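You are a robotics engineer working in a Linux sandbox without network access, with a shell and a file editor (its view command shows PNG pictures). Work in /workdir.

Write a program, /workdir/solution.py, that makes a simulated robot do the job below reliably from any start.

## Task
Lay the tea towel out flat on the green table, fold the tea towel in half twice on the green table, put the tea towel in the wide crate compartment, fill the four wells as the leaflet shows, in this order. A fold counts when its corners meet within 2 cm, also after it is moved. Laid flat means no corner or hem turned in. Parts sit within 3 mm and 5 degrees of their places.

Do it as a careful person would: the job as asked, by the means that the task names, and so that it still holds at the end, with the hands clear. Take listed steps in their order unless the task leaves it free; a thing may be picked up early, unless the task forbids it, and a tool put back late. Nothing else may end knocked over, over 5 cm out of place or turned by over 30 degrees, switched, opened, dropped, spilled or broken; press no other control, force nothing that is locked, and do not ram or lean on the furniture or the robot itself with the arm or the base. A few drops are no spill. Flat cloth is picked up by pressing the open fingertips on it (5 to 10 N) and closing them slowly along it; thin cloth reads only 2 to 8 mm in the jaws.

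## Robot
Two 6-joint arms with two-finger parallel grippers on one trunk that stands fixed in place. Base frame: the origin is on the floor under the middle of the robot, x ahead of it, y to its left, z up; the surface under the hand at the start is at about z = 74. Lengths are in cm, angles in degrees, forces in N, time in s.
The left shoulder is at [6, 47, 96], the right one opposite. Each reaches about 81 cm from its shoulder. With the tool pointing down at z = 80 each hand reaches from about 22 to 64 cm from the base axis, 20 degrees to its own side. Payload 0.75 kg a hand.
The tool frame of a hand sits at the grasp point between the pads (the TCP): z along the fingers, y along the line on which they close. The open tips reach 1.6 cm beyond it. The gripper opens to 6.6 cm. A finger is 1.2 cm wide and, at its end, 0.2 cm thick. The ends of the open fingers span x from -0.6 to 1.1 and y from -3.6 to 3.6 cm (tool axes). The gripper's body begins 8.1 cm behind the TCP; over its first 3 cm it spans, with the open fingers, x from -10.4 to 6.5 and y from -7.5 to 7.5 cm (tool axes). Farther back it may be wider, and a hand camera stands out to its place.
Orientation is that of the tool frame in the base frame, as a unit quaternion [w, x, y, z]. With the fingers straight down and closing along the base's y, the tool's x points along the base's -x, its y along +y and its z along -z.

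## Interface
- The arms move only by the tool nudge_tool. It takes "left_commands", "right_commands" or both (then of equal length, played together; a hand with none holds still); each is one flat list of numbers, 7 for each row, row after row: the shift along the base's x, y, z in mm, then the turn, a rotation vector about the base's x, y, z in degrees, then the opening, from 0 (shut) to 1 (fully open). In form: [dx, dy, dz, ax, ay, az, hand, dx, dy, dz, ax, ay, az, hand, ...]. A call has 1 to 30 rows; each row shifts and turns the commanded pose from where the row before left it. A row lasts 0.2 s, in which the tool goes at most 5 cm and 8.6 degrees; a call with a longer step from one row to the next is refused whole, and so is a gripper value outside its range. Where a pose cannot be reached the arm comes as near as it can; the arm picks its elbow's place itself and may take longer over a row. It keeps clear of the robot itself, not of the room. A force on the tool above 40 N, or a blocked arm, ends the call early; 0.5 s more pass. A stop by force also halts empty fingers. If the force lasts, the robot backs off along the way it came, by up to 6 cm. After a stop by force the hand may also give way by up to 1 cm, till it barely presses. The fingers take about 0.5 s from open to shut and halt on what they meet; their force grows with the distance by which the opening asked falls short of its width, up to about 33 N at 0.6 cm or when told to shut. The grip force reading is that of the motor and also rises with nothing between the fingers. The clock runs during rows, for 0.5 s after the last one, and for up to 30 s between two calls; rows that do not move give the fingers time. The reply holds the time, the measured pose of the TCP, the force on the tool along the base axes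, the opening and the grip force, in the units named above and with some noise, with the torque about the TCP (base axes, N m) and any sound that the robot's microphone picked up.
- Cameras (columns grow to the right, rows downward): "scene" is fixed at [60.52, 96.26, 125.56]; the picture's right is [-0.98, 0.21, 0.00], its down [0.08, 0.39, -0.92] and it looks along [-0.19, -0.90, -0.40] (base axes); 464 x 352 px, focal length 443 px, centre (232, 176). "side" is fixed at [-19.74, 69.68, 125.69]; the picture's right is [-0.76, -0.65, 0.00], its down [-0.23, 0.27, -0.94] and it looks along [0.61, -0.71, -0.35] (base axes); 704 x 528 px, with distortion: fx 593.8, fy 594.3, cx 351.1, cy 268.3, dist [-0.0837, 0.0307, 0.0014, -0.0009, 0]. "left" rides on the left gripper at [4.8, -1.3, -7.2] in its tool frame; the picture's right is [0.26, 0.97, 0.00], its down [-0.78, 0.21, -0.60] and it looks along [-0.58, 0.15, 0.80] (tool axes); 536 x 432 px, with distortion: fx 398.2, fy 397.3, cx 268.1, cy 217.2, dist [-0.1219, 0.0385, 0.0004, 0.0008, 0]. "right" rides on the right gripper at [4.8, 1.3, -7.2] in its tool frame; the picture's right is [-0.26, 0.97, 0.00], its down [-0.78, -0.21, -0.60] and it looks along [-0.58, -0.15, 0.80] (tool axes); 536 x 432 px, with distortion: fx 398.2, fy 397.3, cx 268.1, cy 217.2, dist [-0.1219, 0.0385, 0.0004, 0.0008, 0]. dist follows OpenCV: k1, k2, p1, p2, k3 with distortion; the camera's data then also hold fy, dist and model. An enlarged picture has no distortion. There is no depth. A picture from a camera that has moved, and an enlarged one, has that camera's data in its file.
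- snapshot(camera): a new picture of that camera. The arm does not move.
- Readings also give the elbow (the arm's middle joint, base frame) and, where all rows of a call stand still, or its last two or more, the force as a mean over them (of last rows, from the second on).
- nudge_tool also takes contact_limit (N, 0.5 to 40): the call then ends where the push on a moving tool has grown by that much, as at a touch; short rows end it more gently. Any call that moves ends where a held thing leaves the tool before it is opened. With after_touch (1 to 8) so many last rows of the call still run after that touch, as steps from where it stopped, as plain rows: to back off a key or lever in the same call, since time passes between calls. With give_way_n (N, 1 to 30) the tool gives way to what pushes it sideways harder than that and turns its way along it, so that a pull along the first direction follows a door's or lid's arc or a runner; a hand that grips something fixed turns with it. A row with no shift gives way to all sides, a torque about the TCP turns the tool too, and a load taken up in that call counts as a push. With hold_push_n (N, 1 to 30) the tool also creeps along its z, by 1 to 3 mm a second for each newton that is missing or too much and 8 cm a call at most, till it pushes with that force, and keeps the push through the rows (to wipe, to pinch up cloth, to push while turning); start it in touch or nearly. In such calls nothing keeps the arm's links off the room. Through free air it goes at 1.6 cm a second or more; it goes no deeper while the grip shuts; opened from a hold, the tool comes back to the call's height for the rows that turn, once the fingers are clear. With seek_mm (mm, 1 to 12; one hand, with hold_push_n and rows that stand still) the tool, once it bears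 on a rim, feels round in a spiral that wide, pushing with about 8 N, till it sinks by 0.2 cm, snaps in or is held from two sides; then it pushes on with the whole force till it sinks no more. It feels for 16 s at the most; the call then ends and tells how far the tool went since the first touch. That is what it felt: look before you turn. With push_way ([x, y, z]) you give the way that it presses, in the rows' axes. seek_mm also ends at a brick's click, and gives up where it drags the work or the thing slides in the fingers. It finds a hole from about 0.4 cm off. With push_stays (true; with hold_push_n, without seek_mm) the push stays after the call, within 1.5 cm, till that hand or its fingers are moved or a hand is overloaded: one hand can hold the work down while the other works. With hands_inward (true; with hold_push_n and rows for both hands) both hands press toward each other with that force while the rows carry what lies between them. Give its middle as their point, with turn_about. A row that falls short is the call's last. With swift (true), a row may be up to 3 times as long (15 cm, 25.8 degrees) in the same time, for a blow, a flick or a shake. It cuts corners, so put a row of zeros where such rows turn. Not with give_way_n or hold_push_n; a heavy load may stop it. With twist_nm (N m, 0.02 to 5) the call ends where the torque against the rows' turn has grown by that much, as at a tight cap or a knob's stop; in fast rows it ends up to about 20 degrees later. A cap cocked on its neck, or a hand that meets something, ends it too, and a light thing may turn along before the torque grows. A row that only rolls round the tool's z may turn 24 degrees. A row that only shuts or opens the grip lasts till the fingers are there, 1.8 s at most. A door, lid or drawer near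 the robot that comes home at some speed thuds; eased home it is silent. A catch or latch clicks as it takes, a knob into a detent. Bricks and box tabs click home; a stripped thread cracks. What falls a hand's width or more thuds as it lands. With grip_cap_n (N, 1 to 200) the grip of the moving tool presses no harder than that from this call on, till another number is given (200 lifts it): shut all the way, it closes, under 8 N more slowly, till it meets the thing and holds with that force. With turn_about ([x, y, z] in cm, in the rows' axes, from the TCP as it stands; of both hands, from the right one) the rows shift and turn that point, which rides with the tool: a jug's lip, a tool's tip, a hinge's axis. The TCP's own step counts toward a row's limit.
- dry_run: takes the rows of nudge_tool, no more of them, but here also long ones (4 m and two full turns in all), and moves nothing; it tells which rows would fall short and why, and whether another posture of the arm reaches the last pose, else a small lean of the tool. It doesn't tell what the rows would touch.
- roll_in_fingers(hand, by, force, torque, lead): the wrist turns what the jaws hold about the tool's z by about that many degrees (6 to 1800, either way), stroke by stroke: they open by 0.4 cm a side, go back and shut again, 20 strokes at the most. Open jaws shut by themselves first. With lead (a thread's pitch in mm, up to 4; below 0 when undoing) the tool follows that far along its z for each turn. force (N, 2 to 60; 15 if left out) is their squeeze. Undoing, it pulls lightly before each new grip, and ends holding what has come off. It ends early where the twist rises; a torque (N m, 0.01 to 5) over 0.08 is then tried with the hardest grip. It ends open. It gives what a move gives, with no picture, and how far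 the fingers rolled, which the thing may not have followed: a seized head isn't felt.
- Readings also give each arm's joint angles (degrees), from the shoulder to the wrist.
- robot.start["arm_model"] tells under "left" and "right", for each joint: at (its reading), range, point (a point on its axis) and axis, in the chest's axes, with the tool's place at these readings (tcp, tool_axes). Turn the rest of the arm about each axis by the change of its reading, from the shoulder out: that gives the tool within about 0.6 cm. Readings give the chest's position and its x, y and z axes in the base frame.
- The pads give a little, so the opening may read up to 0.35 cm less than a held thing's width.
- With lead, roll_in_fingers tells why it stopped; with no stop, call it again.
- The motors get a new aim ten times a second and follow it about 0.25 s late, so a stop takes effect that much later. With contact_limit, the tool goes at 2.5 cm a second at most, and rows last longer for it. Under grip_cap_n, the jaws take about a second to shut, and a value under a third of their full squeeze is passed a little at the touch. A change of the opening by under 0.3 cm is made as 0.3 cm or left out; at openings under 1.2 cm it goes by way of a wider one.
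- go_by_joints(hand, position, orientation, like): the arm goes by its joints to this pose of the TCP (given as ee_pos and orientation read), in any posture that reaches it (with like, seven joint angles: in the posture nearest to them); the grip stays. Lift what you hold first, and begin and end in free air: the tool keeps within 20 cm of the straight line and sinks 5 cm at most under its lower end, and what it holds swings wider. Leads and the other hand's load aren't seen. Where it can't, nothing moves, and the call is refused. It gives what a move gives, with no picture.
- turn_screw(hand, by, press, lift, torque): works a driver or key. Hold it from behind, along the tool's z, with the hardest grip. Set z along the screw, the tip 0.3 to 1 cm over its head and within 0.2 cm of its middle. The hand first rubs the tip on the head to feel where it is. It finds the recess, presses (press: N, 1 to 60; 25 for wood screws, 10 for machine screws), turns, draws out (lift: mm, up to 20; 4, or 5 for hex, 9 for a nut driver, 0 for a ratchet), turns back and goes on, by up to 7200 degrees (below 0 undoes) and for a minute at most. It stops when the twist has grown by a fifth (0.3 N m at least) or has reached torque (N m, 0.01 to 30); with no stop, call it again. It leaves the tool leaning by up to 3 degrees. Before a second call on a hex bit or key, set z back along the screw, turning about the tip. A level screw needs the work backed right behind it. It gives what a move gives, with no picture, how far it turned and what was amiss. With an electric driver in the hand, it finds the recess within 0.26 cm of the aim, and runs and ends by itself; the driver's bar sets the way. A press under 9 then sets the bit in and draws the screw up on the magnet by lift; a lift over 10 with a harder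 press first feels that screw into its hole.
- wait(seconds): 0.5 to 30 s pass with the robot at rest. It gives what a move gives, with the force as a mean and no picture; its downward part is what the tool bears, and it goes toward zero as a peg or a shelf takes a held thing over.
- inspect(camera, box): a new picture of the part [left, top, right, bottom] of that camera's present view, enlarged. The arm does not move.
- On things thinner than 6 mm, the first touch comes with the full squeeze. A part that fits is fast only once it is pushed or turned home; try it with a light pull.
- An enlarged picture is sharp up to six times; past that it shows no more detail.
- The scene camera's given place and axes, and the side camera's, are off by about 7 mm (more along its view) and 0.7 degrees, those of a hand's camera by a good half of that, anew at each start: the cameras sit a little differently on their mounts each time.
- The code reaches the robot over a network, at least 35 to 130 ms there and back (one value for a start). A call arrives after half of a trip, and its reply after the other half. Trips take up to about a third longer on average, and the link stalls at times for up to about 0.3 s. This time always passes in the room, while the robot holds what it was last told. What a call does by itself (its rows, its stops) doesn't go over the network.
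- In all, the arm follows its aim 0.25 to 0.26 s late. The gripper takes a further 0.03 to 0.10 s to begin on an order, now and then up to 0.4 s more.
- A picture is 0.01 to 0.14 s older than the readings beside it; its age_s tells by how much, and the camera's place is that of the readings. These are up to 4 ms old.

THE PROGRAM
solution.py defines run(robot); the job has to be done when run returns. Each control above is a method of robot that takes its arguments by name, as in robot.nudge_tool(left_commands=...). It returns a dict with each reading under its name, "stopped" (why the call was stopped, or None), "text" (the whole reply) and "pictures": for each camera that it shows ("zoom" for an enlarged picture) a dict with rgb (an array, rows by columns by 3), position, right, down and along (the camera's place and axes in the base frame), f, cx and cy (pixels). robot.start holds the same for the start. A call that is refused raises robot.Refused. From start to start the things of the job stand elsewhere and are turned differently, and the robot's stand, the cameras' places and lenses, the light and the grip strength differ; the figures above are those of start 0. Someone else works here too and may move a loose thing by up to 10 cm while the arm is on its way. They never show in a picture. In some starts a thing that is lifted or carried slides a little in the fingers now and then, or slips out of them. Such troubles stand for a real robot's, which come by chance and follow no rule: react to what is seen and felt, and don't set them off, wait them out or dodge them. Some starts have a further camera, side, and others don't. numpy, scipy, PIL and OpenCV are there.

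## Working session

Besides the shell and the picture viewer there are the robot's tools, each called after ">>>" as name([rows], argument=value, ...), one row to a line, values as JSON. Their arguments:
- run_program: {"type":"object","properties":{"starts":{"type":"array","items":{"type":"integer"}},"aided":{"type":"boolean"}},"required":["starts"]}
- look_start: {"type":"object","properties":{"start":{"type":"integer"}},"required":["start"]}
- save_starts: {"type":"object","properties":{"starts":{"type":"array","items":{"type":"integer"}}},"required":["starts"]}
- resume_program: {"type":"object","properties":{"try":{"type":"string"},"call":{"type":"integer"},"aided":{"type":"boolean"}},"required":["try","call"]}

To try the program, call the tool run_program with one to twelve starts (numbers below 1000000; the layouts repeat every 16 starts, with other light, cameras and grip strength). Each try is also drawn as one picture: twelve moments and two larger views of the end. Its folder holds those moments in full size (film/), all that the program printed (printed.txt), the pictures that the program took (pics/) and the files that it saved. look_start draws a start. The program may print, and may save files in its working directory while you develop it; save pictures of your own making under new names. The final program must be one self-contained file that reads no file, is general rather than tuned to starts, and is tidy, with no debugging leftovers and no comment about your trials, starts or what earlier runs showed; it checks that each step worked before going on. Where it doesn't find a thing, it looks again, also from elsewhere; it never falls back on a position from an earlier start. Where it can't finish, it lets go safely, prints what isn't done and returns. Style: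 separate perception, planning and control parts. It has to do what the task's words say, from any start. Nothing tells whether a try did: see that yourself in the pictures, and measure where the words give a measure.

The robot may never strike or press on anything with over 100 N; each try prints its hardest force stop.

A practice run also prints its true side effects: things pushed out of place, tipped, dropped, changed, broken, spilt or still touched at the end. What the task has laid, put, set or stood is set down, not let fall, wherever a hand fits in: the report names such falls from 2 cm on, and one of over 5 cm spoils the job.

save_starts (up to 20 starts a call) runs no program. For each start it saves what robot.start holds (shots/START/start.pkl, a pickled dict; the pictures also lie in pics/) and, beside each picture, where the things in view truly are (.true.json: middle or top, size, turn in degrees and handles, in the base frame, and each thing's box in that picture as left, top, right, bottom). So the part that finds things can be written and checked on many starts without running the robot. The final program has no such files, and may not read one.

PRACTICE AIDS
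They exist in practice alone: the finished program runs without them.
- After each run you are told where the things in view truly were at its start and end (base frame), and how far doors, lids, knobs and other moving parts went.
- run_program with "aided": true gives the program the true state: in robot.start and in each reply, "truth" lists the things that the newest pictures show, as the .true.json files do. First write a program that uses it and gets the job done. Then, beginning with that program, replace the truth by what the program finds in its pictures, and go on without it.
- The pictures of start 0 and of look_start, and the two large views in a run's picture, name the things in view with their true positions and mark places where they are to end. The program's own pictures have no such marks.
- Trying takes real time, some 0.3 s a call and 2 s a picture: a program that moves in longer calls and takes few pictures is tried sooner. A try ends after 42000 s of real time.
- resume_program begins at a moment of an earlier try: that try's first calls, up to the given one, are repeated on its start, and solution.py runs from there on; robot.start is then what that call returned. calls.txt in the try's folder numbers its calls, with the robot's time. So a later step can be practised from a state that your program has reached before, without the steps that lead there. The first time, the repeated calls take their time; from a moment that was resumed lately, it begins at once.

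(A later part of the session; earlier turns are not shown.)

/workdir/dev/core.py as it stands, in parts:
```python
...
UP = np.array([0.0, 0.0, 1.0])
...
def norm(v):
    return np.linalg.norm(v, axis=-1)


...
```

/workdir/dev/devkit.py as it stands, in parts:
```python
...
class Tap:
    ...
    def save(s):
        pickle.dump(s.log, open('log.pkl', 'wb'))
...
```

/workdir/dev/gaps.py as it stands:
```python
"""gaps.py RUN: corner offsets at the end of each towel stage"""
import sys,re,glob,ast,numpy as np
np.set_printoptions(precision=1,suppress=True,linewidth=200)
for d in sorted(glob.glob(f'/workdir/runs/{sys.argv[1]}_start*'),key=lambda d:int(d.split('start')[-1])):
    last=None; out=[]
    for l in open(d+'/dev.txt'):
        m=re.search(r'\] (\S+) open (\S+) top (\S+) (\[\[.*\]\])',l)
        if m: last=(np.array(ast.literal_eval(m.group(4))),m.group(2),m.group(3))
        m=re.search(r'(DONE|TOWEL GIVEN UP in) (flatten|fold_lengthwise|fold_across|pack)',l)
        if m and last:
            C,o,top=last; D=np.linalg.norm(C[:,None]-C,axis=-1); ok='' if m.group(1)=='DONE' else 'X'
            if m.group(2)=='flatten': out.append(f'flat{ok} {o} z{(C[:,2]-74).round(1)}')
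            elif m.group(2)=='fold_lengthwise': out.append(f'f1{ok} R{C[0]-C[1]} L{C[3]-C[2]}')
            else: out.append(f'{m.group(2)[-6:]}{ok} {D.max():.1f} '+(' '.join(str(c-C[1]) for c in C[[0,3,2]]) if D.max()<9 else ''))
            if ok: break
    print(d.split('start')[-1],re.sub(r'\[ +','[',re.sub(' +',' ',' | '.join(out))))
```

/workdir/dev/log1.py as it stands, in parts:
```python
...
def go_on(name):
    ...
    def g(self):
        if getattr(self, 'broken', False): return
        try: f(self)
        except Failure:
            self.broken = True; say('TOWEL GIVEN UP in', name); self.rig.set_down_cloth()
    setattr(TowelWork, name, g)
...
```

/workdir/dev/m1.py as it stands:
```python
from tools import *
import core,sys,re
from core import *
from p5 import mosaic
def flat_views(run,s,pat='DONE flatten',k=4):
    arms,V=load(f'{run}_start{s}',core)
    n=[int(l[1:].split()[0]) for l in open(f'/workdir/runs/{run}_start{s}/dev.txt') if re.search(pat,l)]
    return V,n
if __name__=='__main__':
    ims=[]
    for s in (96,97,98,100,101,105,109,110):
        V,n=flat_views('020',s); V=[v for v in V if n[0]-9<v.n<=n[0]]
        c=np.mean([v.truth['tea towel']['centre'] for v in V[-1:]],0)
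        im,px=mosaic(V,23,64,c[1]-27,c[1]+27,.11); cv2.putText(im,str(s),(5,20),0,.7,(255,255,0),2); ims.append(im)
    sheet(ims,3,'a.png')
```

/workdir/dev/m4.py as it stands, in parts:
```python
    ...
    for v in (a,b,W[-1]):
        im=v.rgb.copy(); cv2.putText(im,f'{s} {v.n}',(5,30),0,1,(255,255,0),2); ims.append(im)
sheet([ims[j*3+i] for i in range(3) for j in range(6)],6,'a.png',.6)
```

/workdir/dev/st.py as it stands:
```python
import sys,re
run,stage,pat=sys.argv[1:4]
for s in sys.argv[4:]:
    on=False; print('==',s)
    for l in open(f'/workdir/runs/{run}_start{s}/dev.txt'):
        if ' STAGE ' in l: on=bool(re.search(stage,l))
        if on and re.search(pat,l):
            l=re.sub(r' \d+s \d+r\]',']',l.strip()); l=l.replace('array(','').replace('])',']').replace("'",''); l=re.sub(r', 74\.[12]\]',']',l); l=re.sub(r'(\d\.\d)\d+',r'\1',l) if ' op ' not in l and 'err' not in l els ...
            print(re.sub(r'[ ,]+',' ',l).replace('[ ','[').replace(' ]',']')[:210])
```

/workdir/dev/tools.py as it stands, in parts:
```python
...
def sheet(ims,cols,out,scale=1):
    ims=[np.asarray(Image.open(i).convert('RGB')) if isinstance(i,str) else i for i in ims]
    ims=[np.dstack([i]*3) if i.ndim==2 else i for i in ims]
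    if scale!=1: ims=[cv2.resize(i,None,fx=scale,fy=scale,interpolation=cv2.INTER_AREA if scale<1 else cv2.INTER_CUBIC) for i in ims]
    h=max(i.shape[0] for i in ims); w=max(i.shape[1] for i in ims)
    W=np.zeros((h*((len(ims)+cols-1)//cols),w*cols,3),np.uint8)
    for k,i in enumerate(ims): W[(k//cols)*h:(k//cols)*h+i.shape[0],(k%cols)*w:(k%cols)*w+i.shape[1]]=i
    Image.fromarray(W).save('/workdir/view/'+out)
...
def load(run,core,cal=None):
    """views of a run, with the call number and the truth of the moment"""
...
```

```bash
cd /workdir/dev; python3 gaps.py 025; cat n1.py; for s in 128 129 130 131 132 133 134 135 137 139 141 142; do echo "== $s $(grep -o 'variant.*' ../runs/025_start$s/dev.txt)"; awk '/STAGE flatten/{on=1} /DONE flatten/{on=0} on' ../runs/025_start$s/dev.txt | grep -E "FAILURE|FLAT|\] hem|\] is open" | sed -E 's/^\[[^]]*\] //; s/array//g; s/ top .*//; s/hem .*\] ([0-9.]+) pull.*/H\1/; s/is open //; s/FAILURE (.{25}).*/F:\1/' | tr '\n' ' '; echo; done
```

```text
128 flat 1.0 z[0.1 0.1 0.1 0.1] | f1 R[-0.4 0. -0.2] L[0.3 0. -0.1] | across 1.1 [-0.3 0. -0.2] [0.1 0.9 0.3] [-0.1 0.7 0.1] | pack 1.3 [-0.1 -0.3 -0.1] [-0.7 -1. 0.4] [-0.5 -1. 0.2]
129 
130 flat 0.98 z[0.1 0.2 0.4 0.1] | f1 R[1.1 -0.9 -0.1] L[-0.6 -1. 0.3] | across 2.0 [1.1 -0.9 0. ] [-0.3 0.5 0. ] [0.4 -0.8 0.1] | pack 4.6 [2. 3.6 0. ] [0.3 -0.7 0. ] [1. -0.2 0.1]
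131 
132 
133 
134 
135 flat 1.0 z[0.1 0.1 0.4 0.1] | f1 R[-0.7 -1.4 -0.2] L[-1.9 -0.7 -0.5] | across 2.2 [-0.4 -1.2 -0.2] [-0.6 -0.4 0. ] [1.3 -1.4 -0.2] | packX 27.2 
137 flat 1.0 z[0.1 0.1 0.3 0.6] | f1 R[-1.3 -0.3 -0.2] L[-1.2 -0.4 -0.3] | across 1.8 [-1.2 -0.2 -0.2] [-1.2 1. 0.8] [-0.1 0.3 0.1] | pack 3.1 [0.1 -1.1 -0.2] [-2.2 -2. 0.8] [-1.1 -0.4 0.1]
139 flat 1.0 z[0.2 0.1 0.8 0.1] | f1 R[-2.8 0.2 0. ] L[1.5 1. -0.6] | across 2.9 [-2.7 0.2 0. ] [-1.6 1.1 1.4] [-2.5 1.4 0.2] | pack 3.3 [0.4 -2.5 0.1] [-1.3 -2.8 1. ] [-1.1 -3.1 0.1]
141 
142 
"""n1.py RUN starts: mosaics of every laid towel (after each lay_out)"""
from m1 import *
ims=[]; run=sys.argv[1]; cols=0; rows=[]
for s in sys.argv[2:]:
    arms,V=load(f'{run}_start{s}',core); row=[]; on=laid=False
    for l in open(f'/workdir/runs/{run}_start{s}/dev.txt'):
        if 'STAGE' in l: on='flatten' in l
        if on and re.search(r'\] (ironed|opened) ',l): laid=int(l[1:].split()[0])
        if on and laid and ' seen ' in l:
            n=int(l[1:].split()[0]); W=[v for v in V if laid<v.n<=n]; c=W[-1].truth['tea towel']['centre']
            im,px=mosaic(W,22,65,c[1]-27,c[1]+27,.135); cv2.putText(im,f'{s}',(5,20),0,.7,(255,255,0),2); row.append(im); laid=False
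    ims+=row
sheet(ims,4,'a.png')
== 128 variant {'first': 90, 'later': 0} shift 0.0
0.28 H31.0 0.94 H45.25 1.0 
== 129 variant {'first': 0, 'later': 45} shift 2.0
variant(number()); job(robot)
0.29 H30.75 0.32 H31.0 0.35 H31.25 0.96 H45.25 0.95 H45.25 F:a pinch missed the towel  0.98 
== 130 variant {'first': 45, 'later': 45} shift 0.0
0.27 H29.0 F:a pinch missed the towel  0.35 H31.25 0.98 
== 131 variant {'first': 90, 'later': 45} shift 2.0
variant(number()); job(robot)
0.29 H31.0 0.96 H45.25 0.99 H45.0 0.99 H42.0 0.91 H45.0 0.98 
== 132 variant {'first': 0, 'later': 90} shift 0.0
variant(number()); job(robot)
0.26 H29.5 0.94 H45.0 0.97 H46.0 0.8 H44.75 0.93 H42.25 0.87 
== 133 variant {'first': 45, 'later': 90} shift 2.0
variant(number()); job(robot)
0.28 H30.25 0.95 H45.0 0.95 H45.0 0.87 H44.25 0.95 H45.5 0.91 
== 134 variant {'first': 90, 'later': 90} shift 0.0
variant(number()); job(robot)
0.29 H31.0 0.43 H32.0 0.59 H32.0 0.88 H45.25 0.89 H45.0 0.84 
== 135 variant {'first': 0, 'later': 0} shift 2.0
0.24 H30.5 0.33 H31.75 0.91 H45.0 1.0 
== 137 variant {'first': 90, 'later': 0} shift 2.0
0.25 H31.25 0.88 H44.75 1.0 
== 139 variant {'first': 45, 'later': 45} shift 2.0
0.28 H27.75 0.83 H45.0 0.97 H44.5 1.0 
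== 141 variant {'first': 0, 'later': 90} shift 2.0
variant(number()); job(robot)
0.29 H30.75 0.33 H31.5 0.87 H44.5 0.85 H45.75 0.84 H41.5 0.9 
== 142 variant {'first': 45, 'later': 90} shift 0.0
variant(number()); job(robot)
0.25 H33.75 0.27 H33.0 0.36 H30.5 0.37 H30.75 0.68 H45.5 0.94 
```

```bash
cd /workdir/dev; python3 n1.py 025 128 130 131 133 135 137 139; python3 -c "
from PIL import Image; im=Image.open('/workdir/view/a.png'); print(im.size)"
```

```text
(1600, 1595)
```

View /workdir/view/a.png

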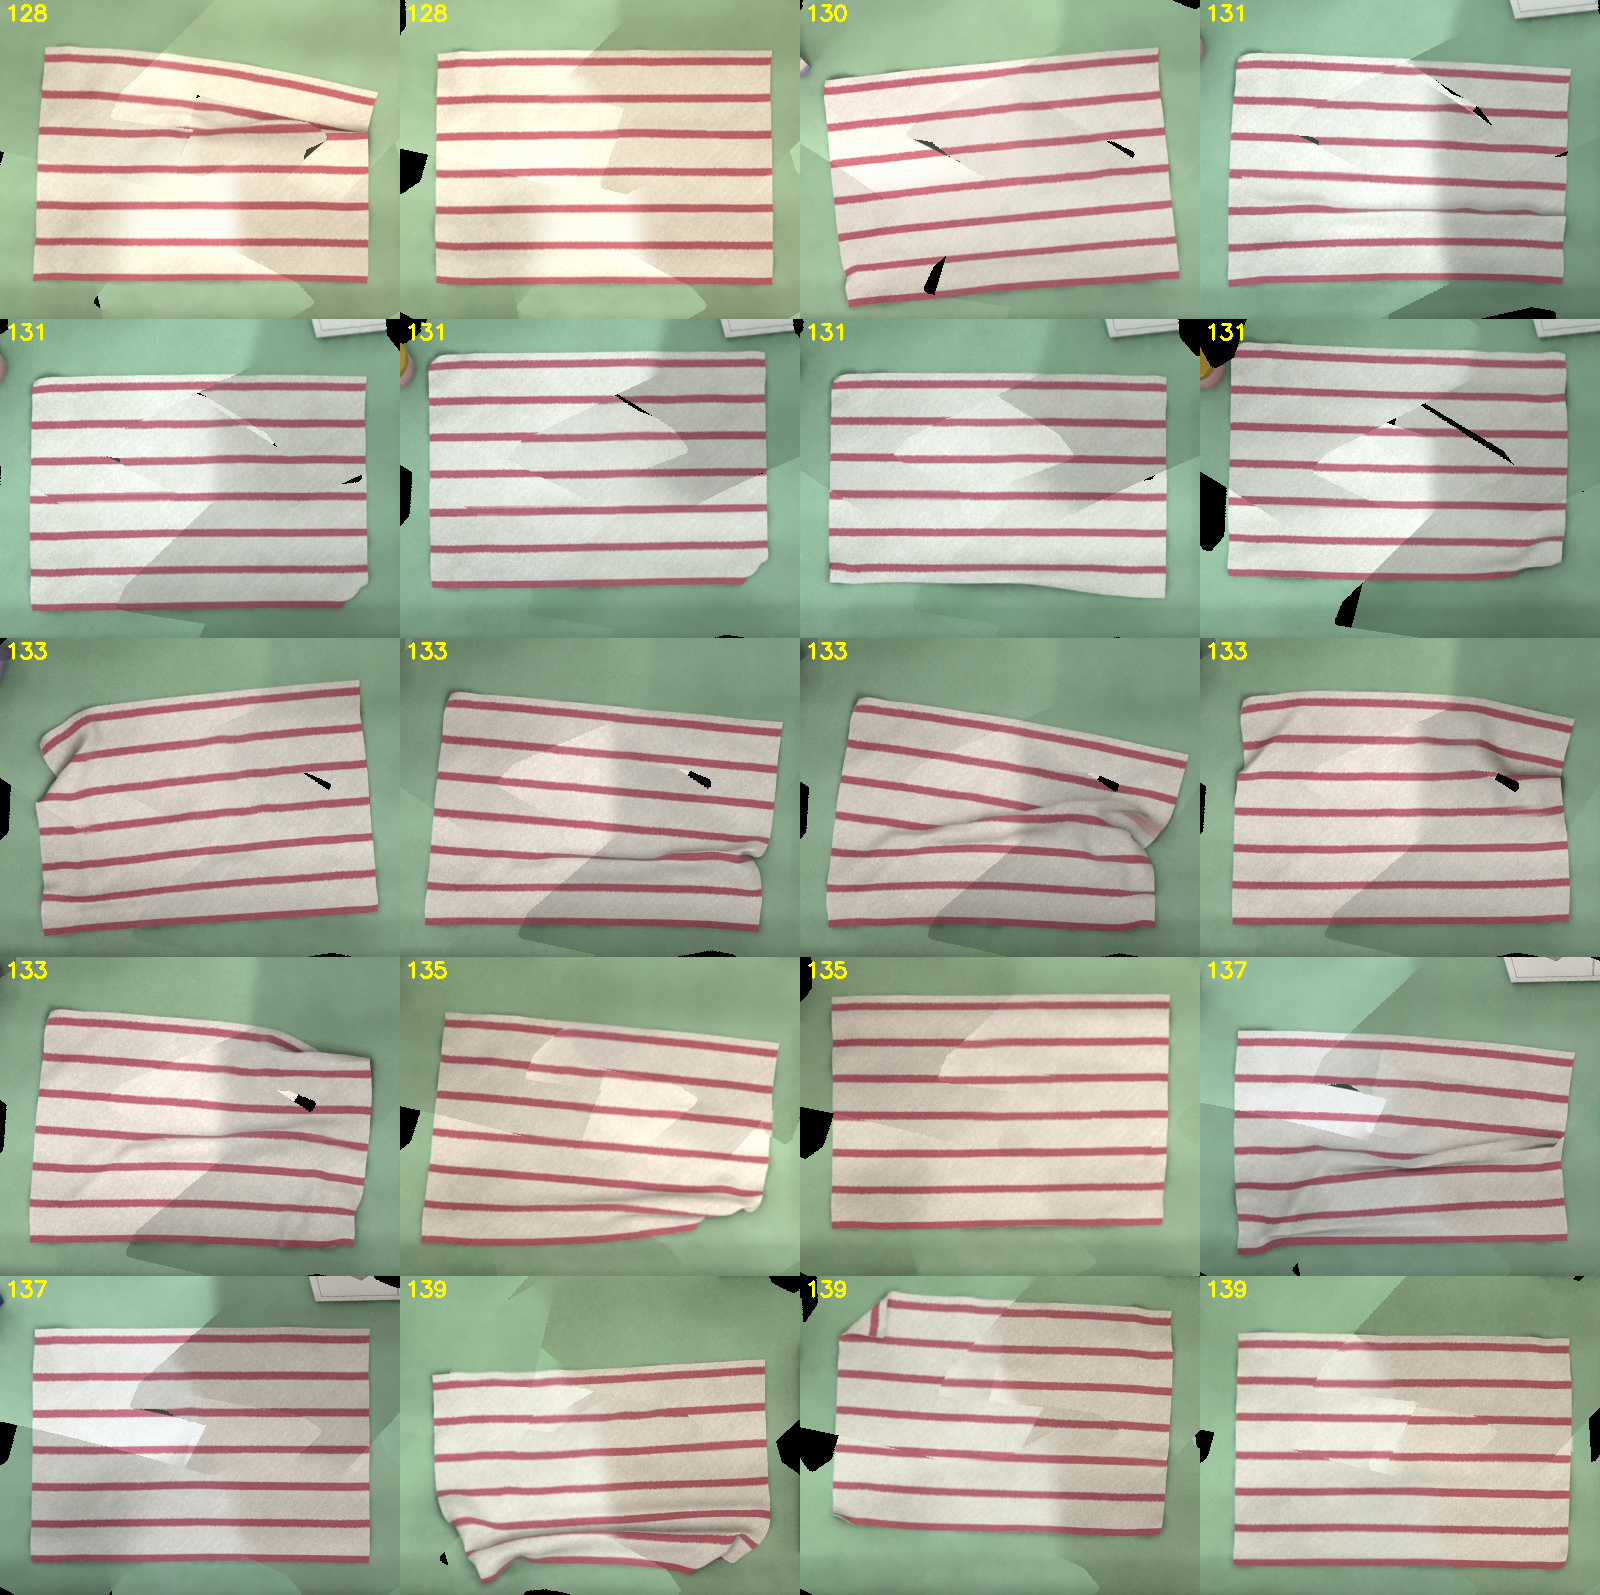

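```bash
cd /workdir/dev; python3 st.py 025 flatten 'hem |pinch \[|FAIL|trailed|NOTE' 129 130 134 135 141 142 | awk '/^==/{n=0} n++<9' | cut -c1-170
```

```text
== 129
[89] hem [[51.7 2.5] [53.3 -23.8]] 30.7 pull [-1.8 2.]
[101] hem [[52.0 3.4] [52.0 -23.5]] 31.0 pull [-1.5 2.]
[113] hem [[54.0 4.5] [49.8 -22.6]] 31.2 pull [-2.8 2.]
[113] pinch [(l [53.5 -1.6] 1 39) (r [47.7 -16.9] 35 0)]
[129] trailed open 0.3 top 94.6 [[57.6 -3.5] [26.6 -8.1] [30.1 13.1 90.6] [41.6 5.4 74.8]]
[130] pinch [(r [32.1 -6.3] 92 0)]
[168] hem [[28.1 19.9] [26.5 -25.2]] 45.2 pull [-0.0 0.]
[168] pinch [(l [32.3 14.9] -140 0) (r [31.2 -20.6] 134 0)]
== 130
[89] hem [[57.3 -0.2] [33.1 -10.8]] 29.0 pull [-6.0 7.]
[89] pinch [(l [50.9 -1.3] -80 30) (r [37.0 -6.3] -18 0)]
[96] NOTE nudge_tool [stopped: stopped in row 2 (left hand): the held thing left the tool; the commanded pose is now the measured one]
[104] FAILURE a pinch missed the towel [flatten take_long_hem pinch]
[112] hem [[57.4 -1.2] [30.8 -13.2]] 31.2 pull [-6.7 7.]
[112] pinch [(l [50.9 -1.6] -87 39) (r [34.0 -8.1] -9 0)]
[129] trailed open 0.3 top 95.0 [[53.9 -5.3] [23.1 -8.9] [28.9 18.5 92.2] [31.1 10.5]]
[130] pinch [(r [27.2 -4.5] 139 6)]
== 134
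[76] hem [[57.5 -9.] [33.1 -22.6]] 31.0 pull [-8.6 13.]
[88] hem [[56.3 -9.1] [26.6 -15.8]] 32.0 pull [0. 21.]
[103] hem [[56.2 5.1] [26.6 -4.9]] 32.0 pull [0. 7.]
[103] pinch [(l [52.0 8.7] -170 -9) (r [28.0 0.8] 9 0)]
[121] trailed open 0.5 top 94.1 [[61.9 -11.2] [30.7 -14.3] [28.7 14.8 91.8] [43.6 13.9]]
[122] pinch [(r [32.7 -9.1] 4 0)]
[158] hem [[27.0 24.1] [25.3 -20.8]] 45.2 pull [-0.1 0.]
[158] pinch [(l [27.9 18.2] -14 0) (r [27.9 -15.4] -3 0)]
== 135
[90] hem [[64.2 1.8] [42.1 -9.6]] 30.5 pull [-11.4 6.]
[102] hem [[61.8 6.2] [40.0 -8.9]] 31.7 pull [-3.5 9.]
[102] pinch [(l [57.4 2.1] -24 27) (r [43.8 -4.3] -17 0)]
[120] trailed open 0.4 top 93.9 [[58.5 -10.1] [29.5 -6.7] [30.6 13.7 90.0] [39.3 7.2]]
[121] pinch [(r [38.1 -9.8] 89 0)]
[156] hem [[57.4 20.6] [53.3 -23.9]] 45.0 pull [-1.6 3.]
[156] pinch [(l [51.6 19.1] -98 0) (r [48.2 -20.9] 83 0)]
== 141
[89] hem [[63.2 -6.7] [51.5 -31.]] 30.7 pull [-8.0 18.]
[101] hem [[60.3 1.1] [37.7 -15.1]] 31.5 pull [0. 15.]
[101] pinch [(l [56.4 -3.6] -33 39) (r [39.3 -9.4] 7 0)]
[118] trailed open 0.3 top 94.1 [[60.0 -8.7] [29.3 -10.1] [34.0 13.1 88.7] [45.3 6.5 74.8]]
[119] pinch [(r [34.7 -9.2] 83 0)]
[153] hem [[33.1 18.5] [28.3 -25.3]] 44.5 pull [0. 0.]
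[153] pinch [(l [34.3 12.6] -11 0) (r [30.8 -19.9] -2 0)]
[190] hem [[28.3 20.5] [27.0 -24.6]] 45.7 pull [0. 0.]
== 142
[91] hem [[38.6 -5.6] [61.5 -14.7]] 33.7 pull [-8.1 -3.]
[101] hem [[49.0 -17.7] [31.9 -31.7]] 33.0 pull [-7.6 15.]
[112] hem [[54.2 -13.2] [29.1 -26.2]] 30.5 pull [-4.7 18.]
[124] hem [[49.0 1.4] [22.4 -9.1]] 30.7 pull [0. 2.]
[124] pinch [(l [42.7 -0.3] -74 6) (r [25.2 -3.8] -5 -9)]
[141] trailed open 0.5 top 93.4 [[59.0 -8.4] [29.9 -10.0] [33.0 15.2 88.2] [43.4 8.7 74.4]]
[142] pinch [(r [31.5 -4.4] 142 0)]
[157] NOTE nudge_tool [stopped: stopped in row 2 (right hand): the held thing left the tool; the commanded pose is now the measured one]
```

```bash
cd /workdir/dev; python3 n1.py 025 129 132 134 141 142; python3 -c "
from PIL import Image; im=Image.open('/workdir/view/a.png'); im.resize((im.width*3//4,im.height*3//4)).save('/workdir/view/a.png')"
```

```text
(no output)
```

View /workdir/view/a.png

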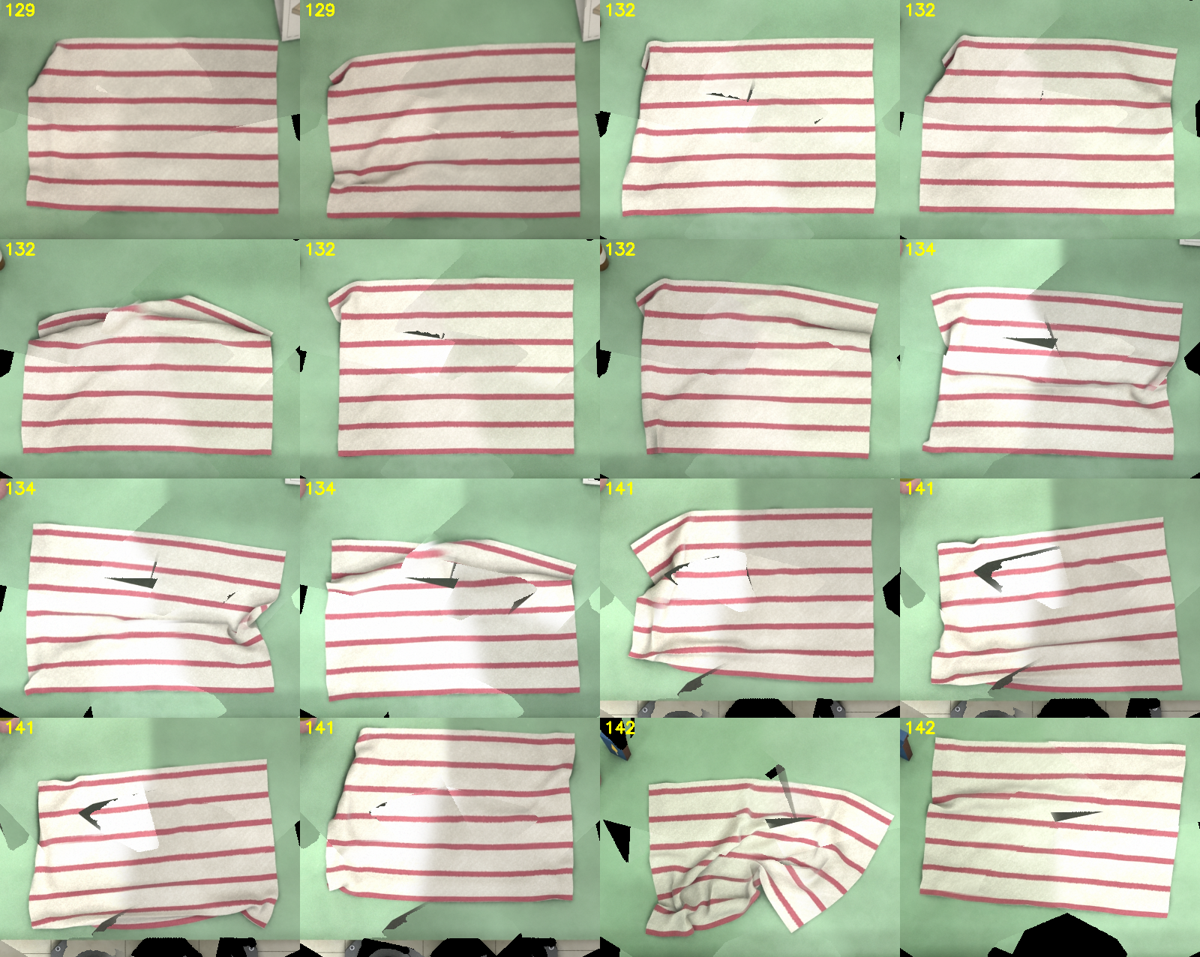

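```bash
cd /workdir/dev; cat > g2.py <<'E'
import sys,re,ast,numpy as np
np.set_printoptions(precision=1,suppress=True,linewidth=200)
run,stage=sys.argv[1:3]
for s in sys.argv[3:]:
    on=False; print('==',s)
    for l in open(f'/workdir/runs/{run}_start{s}/dev.txt'):
        if ' STAGE ' in l: on=stage in l
        m=re.search(r'\] (\S+) open (\S+) top (\S+) (\[\[.*\]\])',l)
        if on and m:
            C=np.array(ast.literal_eval(m.group(4))); f=lambda v:re.sub(r'\[ +','[',re.sub(' +',' ',str(v)))
            if 'length' in stage: print(' ',m.group(1),f(C[1]),f(C[2]),'R',f(C[0]-C[1]),'L',f(C[3]-C[2]))
            else: print(' ',m.group(1),f(C[1]),'%.1f'%np.linalg.norm(C[:,None]-C,axis=-1).max(),*[f(c-C[1]) for c in C[[0,3,2]]],'top',m.group(3))
        elif on and re.search('FAIL|NOTE|\] (pinched|held) [lr] ',l): print('   ',re.sub(r' +',' ',re.sub(r'^\[[^]]*\] ','',l.strip()))[:110])
E
python3 g2.py 025 pack 128 130 135 137 139
```

```text
== 128
  is [34. -8.7 74.3] 1.0 [-0.4 0.1 -0.2] [0. 0.9 0.3] [-0.1 0.7 0.1] top 75.6
    pinched r tip [41.66 -3.79 76.62] err [ 0.24 -0.14 -0.16] op 0.78 F [-0.2 0.3 -6.1]
  pinched [36.6 -7.6 76.8] 1.8 [-0.1 -0.3 -1.4] [-0.9 0.2 0.1] [-0.7 -0.2 -0.1] top 79.4
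    held r tip [ 47.83 -40.93 75.55] err [-0.01 0.04 0.05] op 0.73 F [0.4 0.3 3.1]
  held [51.6 -46.2 75.4] 1.6 [0.6 -0.6 -0.8] [0.1 -0.6 0.7] [0.3 -0.6 0.2] top 78.5
  unironed [52.9 -47.3 74.7] 1.2 [-0.1 -0.5 -0.1] [-0.7 -0.9 0.2] [-0.4 -1.1 0. ] top 76.9
  ironed [52.8 -47.6 74.7] 1.3 [-0.1 -0.3 -0.1] [-0.7 -1. 0.4] [-0.5 -1. 0.2] top 76.6
  crate [52.8 -47.6 74.7] 1.3 [-0.1 -0.3 -0.1] [-0.7 -1. 0.4] [-0.5 -1. 0.2] top 76.6
  packed [52.8 -47.6 74.7] 1.3 [-0.1 -0.3 -0.1] [-0.7 -1. 0.4] [-0.5 -1. 0.2] top 76.6
== 130
  is [33.5 -8. 74.1] 1.9 [1.1 -0.9 0. ] [-0.3 0.4 0. ] [0.4 -0.8 0.1] top 76.1
    pinched r tip [41.8 -3.92 76.58] err [ 0.52 -0.33 -0.2 ] op 0.61 F [-0.8 -0.7 -6.4]
  pinched [36.1 -7.1 75.6] 2.6 [1.8 0.3 0.5] [-0.8 0.6 0.2] [-0.2 -0.2 -0.1] top 79.4
    held r tip [ 48.13 -31.14 75.54] err [ 0.16 -0.3 0.04] op 0.49 F [-0.7 0.5 4.9]
  held [50.9 -37.3 74.8] 3.3 [0.7 2.9 -0.1] [-0.2 -0.2 0.5] [0.2 0.4 0.2] top 78.5
  unironed [51.2 -38.4 74.6] 4.0 [1.6 3.3 0.2] [0. -0.4 0. ] [0.8 -0.3 0. ] top 76.8
  ironed [50.9 -38.9 74.6] 4.6 [2. 3.6 0. ] [0.3 -0.7 0. ] [1. -0.2 0.1] top 76.6
  crate [50.9 -38.9 74.6] 4.6 [2. 3.6 0. ] [0.3 -0.7 0. ] [1. -0.2 0.1] top 76.6
  packed [50.9 -38.9 74.6] 4.6 [2. 3.6 0. ] [0.3 -0.7 0. ] [1. -0.2 0.1] top 76.6
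== 135
  is [33.8 -4.4 74.3] 2.2 [-0.5 -1.1 -0.2] [-0.6 -0.3 -0.1] [1.3 -1.4 -0.2] top 76.7
    pinched r tip [39.99 0.37 77.05] err [0.75 0.23 0.27] op 0.86 F [ 2. 1.5 -5.9]
  pinched [34.4 -1.6 77.2] 2.2 [0.1 -0.3 0.5] [0.6 -1.9 0.9] [2. -0.8 0. ] top 80.0
    held r tip [ 48.4 -42.08 75.87] err [0.2 0.28 0.37] op 0.23 F [-0.4 0.4 3.2]
  held [30.3 -22.4 74.2] 26.2 [-0.2 0.1 -0.1] [18.6 -18.1 1. ] [11.8 -15.3 0.4] top 79.4
  unironed [30.3 -22.3 74.2] 27.2 [-0.2 0. -0.1] [18.5 -19.8 0.4] [11.8 -15.3 0.4] top 79.2
  ironed [30.3 -22.3 74.2] 27.2 [-0.2 0. -0.1] [18.2 -20. 0.4] [11.8 -15.3 0.4] top 79.2
  crate [30.3 -22.3 74.2] 27.2 [-0.2 0. -0.1] [18.2 -20. 0.4] [11.8 -15.3 0.4] top 79.2
    FAILURE the towel does not lie folded inside the compartment ['practice', 'main', 'run', 'pack']
== 137
  is [34.6 -9. 74.3] 1.8 [-1.3 -0.2 -0.2] [-1.3 1. 0.7] [-0.2 0.4 0.1] top 77.0
    pinched r tip [39.83 -4.09 76.59] err [ 0.31 -0.46 -0.19] op 0.75 F [-1. -1.1 -5.4]
  pinched [35.2 -5.5 77.2] 4.2 [-0.9 0. -0.9] [-1.4 1.7 2.9] [-0.4 -0.1 0.7] top 80.1
    held r tip [ 48.14 -42.72 75.83] err [ 0.16 -0.14 0.33] op 0.68 F [0.1 1.8 6.7]
  held [49.7 -46.5 76.9] 4.4 [0.3 -0.9 -0.6] [-2.7 -1.9 2.4] [-0.3 -0.5 0.5] top 79.3
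  unironed [53.1 -46.7 75.6] 2.9 [0. -1. -0.9] [-1.9 -2.1 0.7] [-1. -0.6 0.8] top 77.5
  ironed [53.4 -46.9 74.8] 3.1 [0.1 -1.1 -0.2] [-2.2 -2. 0.8] [-1.1 -0.4 0.1] top 77.5
  crate [53.4 -46.9 74.8] 3.1 [0.1 -1.1 -0.2] [-2.2 -2. 0.8] [-1.1 -0.4 0.1] top 77.5
  packed [53.4 -46.9 74.8] 3.1 [0.1 -1.1 -0.2] [-2.2 -2. 0.8] [-1.1 -0.4 0.1] top 77.5
== 139
  is [35.5 -8.9 74.1] 2.9 [-2.7 0.2 0. ] [-1.6 1.1 1.4] [-2.5 1.5 0.2] top 76.6
    pinched r tip [39.69 -3.88 76.62] err [ 0.61 -0.31 -0.16] op 0.4 F [ 0.9 1. -4.9]
  pinched [39.1 -4.9 80.5] 3.9 [-3.5 -0.6 -1.7] [-3.3 1.5 0.8] [-2.5 -0.7 -0.1] top 81.3
    held r tip [ 47.76 -42.78 75.41] err [ 0.13 -0.15 -0.09] op 0.4 F [0.8 1.2 3.7]
  held [48.3 -43.3 79.2] 4.0 [1.4 -3.1 -2.1] [-1.4 -3.3 0.6] [1.2 -2.4 -0.2] top 79.8
  unironed [53.3 -43.9 74.8] 3.3 [0.7 -2.6 -0.2] [-1. -3. 0.9] [-0.8 -3.2 -0.1] top 79.1
  ironed [53.6 -44.2 74.6] 3.3 [0.4 -2.5 0.1] [-1.3 -2.8 1. ] [-1.1 -3.1 0.1] top 79.1
  crate [53.6 -44.2 74.6] 3.3 [0.4 -2.5 0.1] [-1.3 -2.8 1. ] [-1.1 -3.1 0.1] top 79.1
  packed [53.6 -44.2 74.6] 3.3 [0.4 -2.5 0.1] [-1.3 -2.8 1. ] [-1.1 -3.1 0.1] top 79.1/workdir/dev/g2.py:13: SyntaxWarning: invalid escape sequence '\]'
  elif on and re.search('FAIL|NOTE|\] (pinched|held) [lr] ',l): print('   ',re.sub(r' +',' ',re.sub(r'^\[[^]]*\] ','',l.strip()))[:110])
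```

```bash
cd /workdir/dev; cat m1.py; cat > q1.py <<'E'
"""q1.py RUN STAGE starts: hand pictures of a stage"""
from m1 import *
run,stage,hand=sys.argv[1:4]; rows=[]
for s in sys.argv[4:]:
    arms,V=load(f'{run}_start{s}',core); a=b=None
    for l in open(f'/workdir/runs/{run}_start{s}/dev.txt'):
        if ' STAGE ' in l or 'GIVEN UP' in l:
            n=int(l[1:].split()[0])
            if a is not None and b is None: b=n
            if ' STAGE '+stage in l and a is None: a=n
    rows.append([cv2.putText(v.rgb.copy(),f'{s} {v.n}',(5,30),0,1,(255,255,0),2) for v in V if a<v.n<=(b or 1e9) and v.arm.hand[0] in hand])
c=max(map(len,rows)); sheet([im for r in rows for im in r+[np.zeros_like(r[0])]*(c-len(r))],c,'a.png',min(.7,3.1/c))
E
python3 q1.py 025 pack r 128 130 135 137 139
```

```text
from tools import *
import core,sys,re
from core import *
from p5 import mosaic
def flat_views(run,s,pat='DONE flatten',k=4):
    arms,V=load(f'{run}_start{s}',core)
    n=[int(l[1:].split()[0]) for l in open(f'/workdir/runs/{run}_start{s}/dev.txt') if re.search(pat,l)]
    return V,n
if __name__=='__main__':
    ims=[]
    for s in (96,97,98,100,101,105,109,110):
        V,n=flat_views('020',s); V=[v for v in V if n[0]-9<v.n<=n[0]]
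        c=np.mean([v.truth['tea towel']['centre'] for v in V[-1:]],0)
        im,px=mosaic(V,23,64,c[1]-27,c[1]+27,.11); cv2.putText(im,str(s),(5,20),0,.7,(255,255,0),2); ims.append(im)
    sheet(ims,3,'a.png')
```

View /workdir/view/a.png

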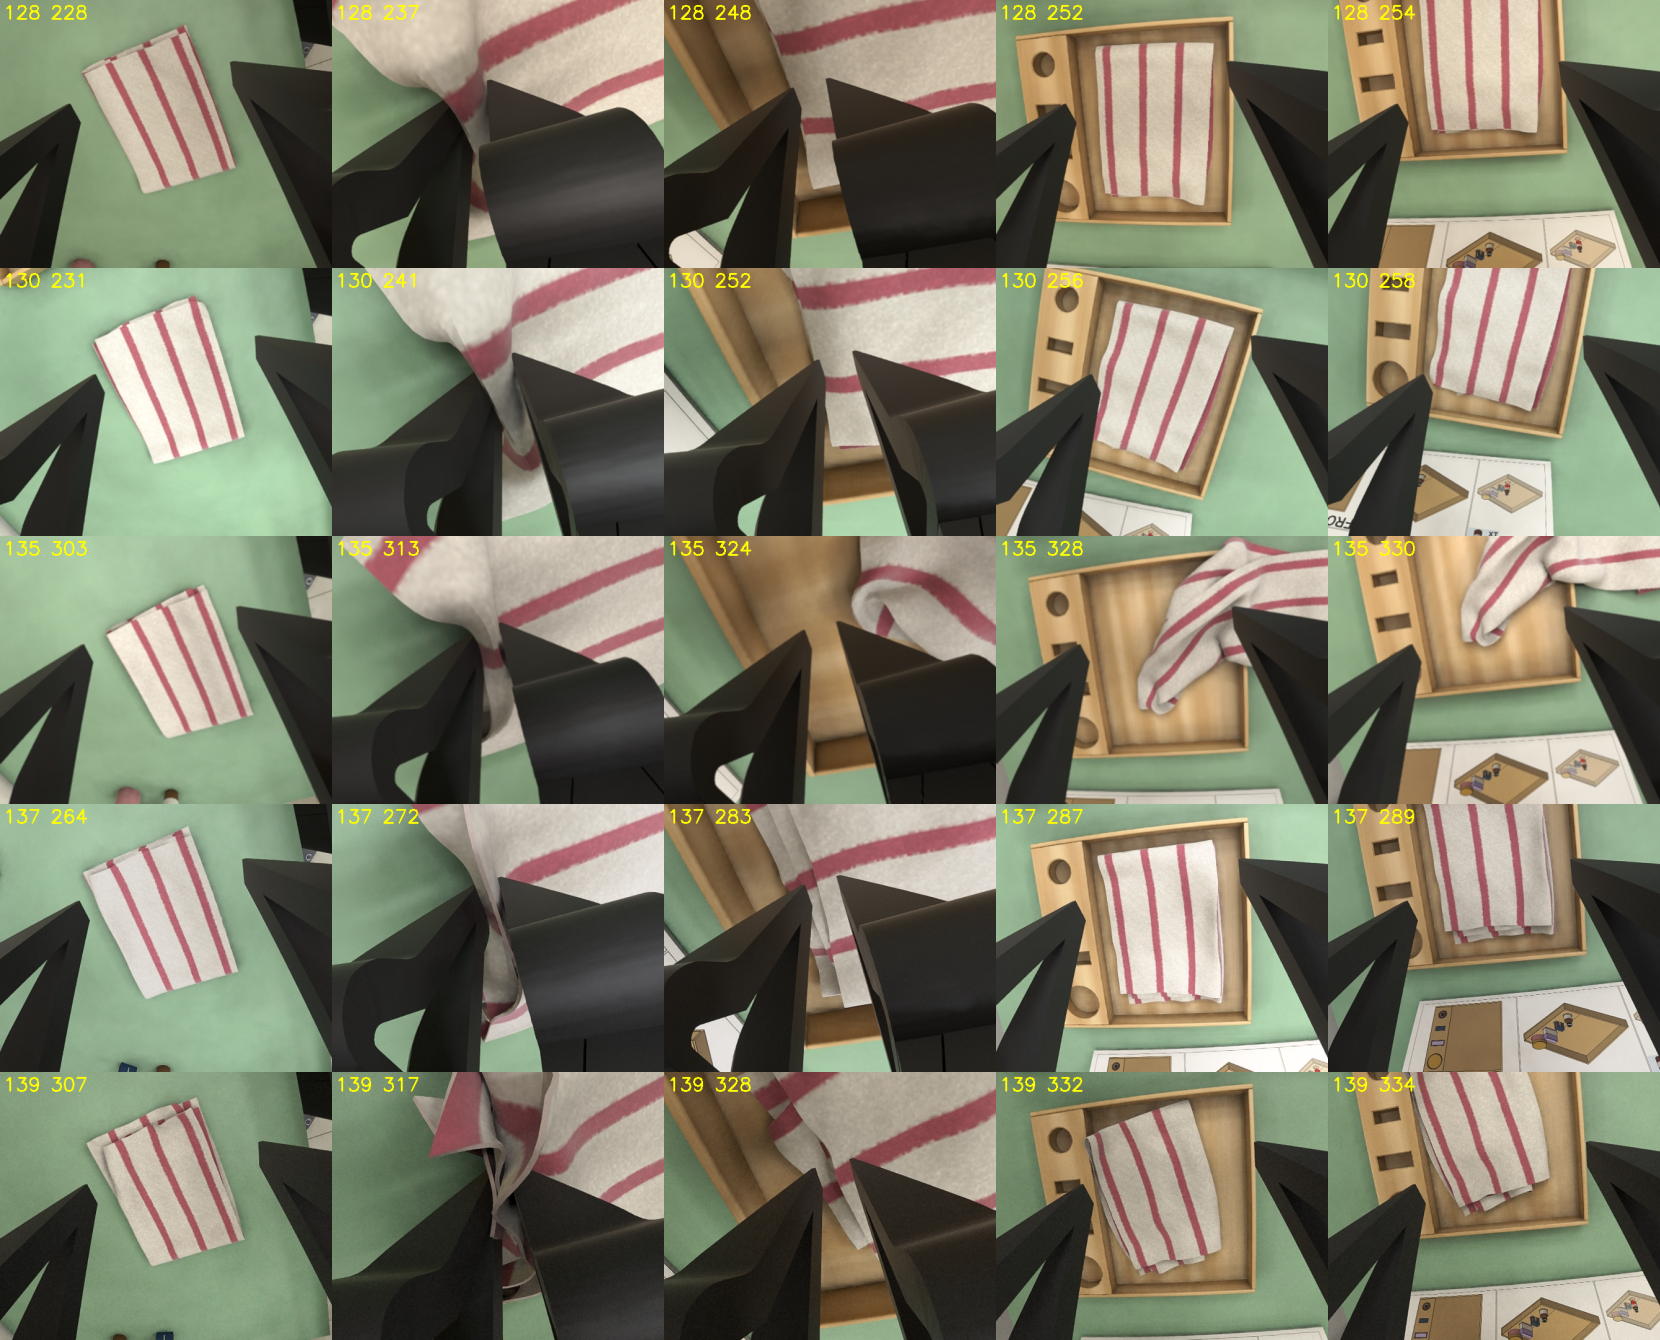

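```bash
cd /workdir/dev; sed -i "s/re.search('FAIL|NOTE/re.search(r'FAIL|NOTE/" g2.py; for r in 020 024; do python3 gaps.py $r | grep f1 | sed 's/flat[^|]*| //' | cut -c1-200; done; python3 g2.py 025 lengthwise 128 130 135 137 139 | cut -c1-120; grep -h -o "tea towel.*" /workdir/shots/0/pics/000_scene.true.json | head -2 | cut -c1-300
```

```text
96 f1 R[0.1 -1.1 0. ] L[0.2 -1.8 -1.3] | across 3.3 [0.2 -1. -0.1] [2.4 0.2 2. ] [2.3 -1.3 0.2] | packX 38.6 
97 f1 R[-0.8 -0.3 1.6] L[-1.1 0. 0.3] | across 1.9 [-0.8 -0.2 1.4] [-0.1 0.1 0.9] [0.8 0.3 1.7] | packX 21.5 
98 f1 R[0.2 -0.9 0. ] L[0.6 -2.6 0.2] | acrossX 18.8 
100 f1 R[0.6 -1.2 -0.1] L[2. -1.7 0. ] | across 4.5 [0.8 -1.3 -0.4] [3.3 1. 2.5] [2.2 -1.6 0.2] | packX 28.4 
101 f1 R[0.4 -0.6 0. ] L[1.4 -0.5 0. ] | across 2.4 [0.8 -0.6 0. ] [2.1 0.8 0.7] [0.7 -0.3 0.5] | pack 4.1 [0.4 2.4 -0.1] [-0.9 -0.5 1.8] [-0.6 -1.2 1.7]
105 f1X R[25.7 -1.1 0. ] L[30.9 -1.1 -1. ]
109 f1 R[-3.4 -1. -0.2] L[-1.4 0.6 0.5] | across 3.2 [-3.2 -0.3 -0.2] [-1.8 0.6 0.7] [-0.4 0.6 0.8] | pack 3.3 [-0.1 -3.3 0. ] [-1. -2.3 0.2] [-1. -0.9 0.6]
110 f1 R[0. -0.9 -0.4] L[4.1 -3.6 -0.1] | across 3.9 [0.3 -0.8 0. ] [2.5 -0.6 2.9] [1.7 -1.8 0. ] | packX 31.3 
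115 f1 R[-1.4 -0.4 0.1] L[1.3 -0.8 0.1] | across 1.6 [-1.1 0.2 -0.5] [0. -1. -0.6] [-1.2 -0.1 -0.7] | pack 1.4 [0.2 -0.3 -0.3] [0.9 0.8 -0.4] [0.2 -0.4 -0.6]
116 f1 R[-0.4 0.4 0.2] L[-0.4 1.1 0.9] | across 1.2 [-0.2 -0.5 -0.3] [-0.6 0.6 -0.3] [-0.1 -0.3 -0.4] | pack 1.1 [0.3 -0.2 -0.2] [0.2 0.2 -0.3] [0.5 0.9 -0.3]
120 f1 R[-1.1 -0.5 0.1] L[1.1 -0.4 0.1] | across 1.8 [-1.2 0.1 -1.1] [0.5 -0.4 -0.9] [-0.6 0. -1.1] | pack 2.7 [0.3 -0.7 -0.9] [0.7 2. -0.9] [0.3 0.9 -0.9]
124 f1 R[-1. -0.9 0. ] L[3.3 -0.7 0.4] | acrossX 46.3 
== 128
    pinched l tip [41.8 21.3 76.4] err [ 0.2 0.07 -0.3 ] op 0.23 F [-0.9 1.4 -4.2]
    pinched r tip [ 41.68 -18.52 76.77] err [-0.11 0.25 0.07] op 0.23 F [ 1.3 2.4 -4.3]
  pinched [29.8 -21.7 74.1] [28.5 24. 74.1] R [25.8 0.1 0. ] L [27.1 0.1 0. ]
    held l tip [48.56 21.1 75.2 ] err [ 0.06 -0.34 0. ] op 0.23 F [-10. 4.3 2.4]
    held r tip [ 48.49 -18.62 75.35] err [-0.01 -0.05 0.15] op 0.23 F [-9.8 -5.8 2. ]
  held [36.2 -21.8 74.3] [34.7 23.8 74.2] R [-0.6 0. -0.2] L [0.4 0.1 -0.1]
  is [35.8 -21.6 74.3] [34.9 24. 74.2] R [-0.4 0. -0.2] L [0.3 0. -0.1]
== 130
    pinched l tip [38.68 31.51 76.88] err [ 0.16 -0.24 0.18] op 0.2 F [ 1.4 0. -5.2]
    pinched r tip [42.47 -8.29 76.82] err [ 0.25 -0.29 0.12] op 0.22 F [-1.3 0.1 -4.1]
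  pinched [29.1 -11.1 74.3] [26.7 34. 74.3] R [27.3 1.9 -0.2] L [25. 2.1 -0.2]
    held l tip [48.65 31.43 75.3 ] err [ 0.15 -0.13 0.1 ] op 0.2 F [-8.8 2.1 3. ]
    held r tip [48.7 -8.46 75.59] err [ 0.2 -0.09 0.39] op 0.22 F [-13. -10.6 3.9]
  held [35.5 -10.2 74.2] [36.4 35.1 74.7] R [1. -0.9 -0.1] L [-0.6 -1. 0.4]
  is [35.4 -10.2 74.2] [36.3 35. 74.8] R [1.1 -0.9 -0.1] L [-0.6 -1. 0.3]
== 135
    pinched l tip [43.34 22.36 76.38] err [-0.17 0.08 -0.32] op 0.27 F [ 6.2 -5.2 -4.4]
    pinched r tip [ 43.55 -17.79 76.64] err [-0.24 -0.06 -0.06] op 0.27 F [ 0.4 0.1 -5.2]
  pinched [32.3 -20.3 74.1] [31.3 24.9 74.5] R [24.8 -0.7 0. ] L [25.9 -0.1 -0.4]
    held l tip [48.17 21.93 75.09] err [-0.33 -0.07 -0.11] op 0.27 F [-8.6 3.4 3.2]
    held r tip [ 49.03 -17.95 75.64] err [0.53 0.05 0.44] op 0.27 F [-8.6 -5.1 3.5]
  held [37.3 -20.7 74.3] [36.7 24.5 74.7] R [-0.7 -1.3 -0.2] L [-1.9 -0.7 -0.5]
  is [37.3 -20.6 74.3] [36.7 24.5 74.7] R [-0.7 -1.4 -0.2] L [-1.9 -0.7 -0.5]
== 137
    pinched l tip [41.44 22.13 76.34] err [-0.05 0.23 -0.36] op 1.02 F [ 3.4 -4.3 -4.6]
    pinched r tip [ 41.21 -18.4 76.55] err [-0.26 -0.03 -0.15] op 0.24 F [ 4.4 4.5 -2.9]
  pinched [29. -21.2 74.1] [28.6 24.5 74.4] R [25.7 -0.2 0. ] L [26.4 -0.4 0.2]
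    held l tip [48.5 21.95 75.19] err [ 0. -0.04 -0.01] op 1.02 F [-8.6 3.8 3.2]
    held r tip [ 48.45 -18.4 75.17] err [-0.05 -0.12 -0.03] op 0.24 F [-9.7 -7. 1.5]
  held [35.9 -21.3 74.3] [35.2 24.4 74.5] R [-1.4 -0.3 -0.2] L [-1.1 -0.4 -0.4]
  is [35.7 -21.3 74.3] [35.3 24.4 74.4] R [-1.3 -0.3 -0.2] L [-1.2 -0.4 -0.3]
== 139
    pinched l tip [41.11 20.76 76.86] err [0.18 0.19 0.16] op 0.2 F [ 2.9 -2. -4.7]
    pinched r tip [ 40.24 -19.22 76.65] err [-0.23 -0.07 -0.05] op 0.22 F [ 6.1 5.6 -4.2]
  pinched [28.8 -21.6 74.1] [27.2 23.6 74.7] R [25. -0.1 0.1] L [27.1 0. -0.6]
    held l tip [48.57 21.83 75.43] err [0.07 0.16 0.23] op 0.2 F [-7.9 4.5 3.1]
    held r tip [ 48.5 -18.31 75.41] err [-0. -0.26 0.21] op 0.22 F [-9.4 -5.4 2.4]
  held [37.2 -20.6 74.1] [34.4 24. 75.3] R [-2.8 0.3 0. ] L [1.5 1. -0.6]
  is [37.2 -20.5 74.1] [34.4 24. 75.4] R [-2.8 0.2 0. ] L [1.5 1. -0.6]
tea towel", "centre": [50.5, -1.8, 75.9], "corners": [[37.8, 2.7, 74.4], [52.5, -19.1, 74.2], [62.3, -10.7, 74.1], [61.1, 6.0, 74.1]], "top_z": 80.1, "own_corners": [[42.8, 6.0, 74.1], [51.4, 5.0, 74.1], [61.1, 6.0, 74.1], [52.5, -19.1, 74.2]], "lies_open": 0.28, "box": [138, 182, 243, 230]}, {"name
```

```bash
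cd /workdir/dev; python3 q1.py 025 fold_len lr 128 130 135 137 139
```

```text
(no output)
```

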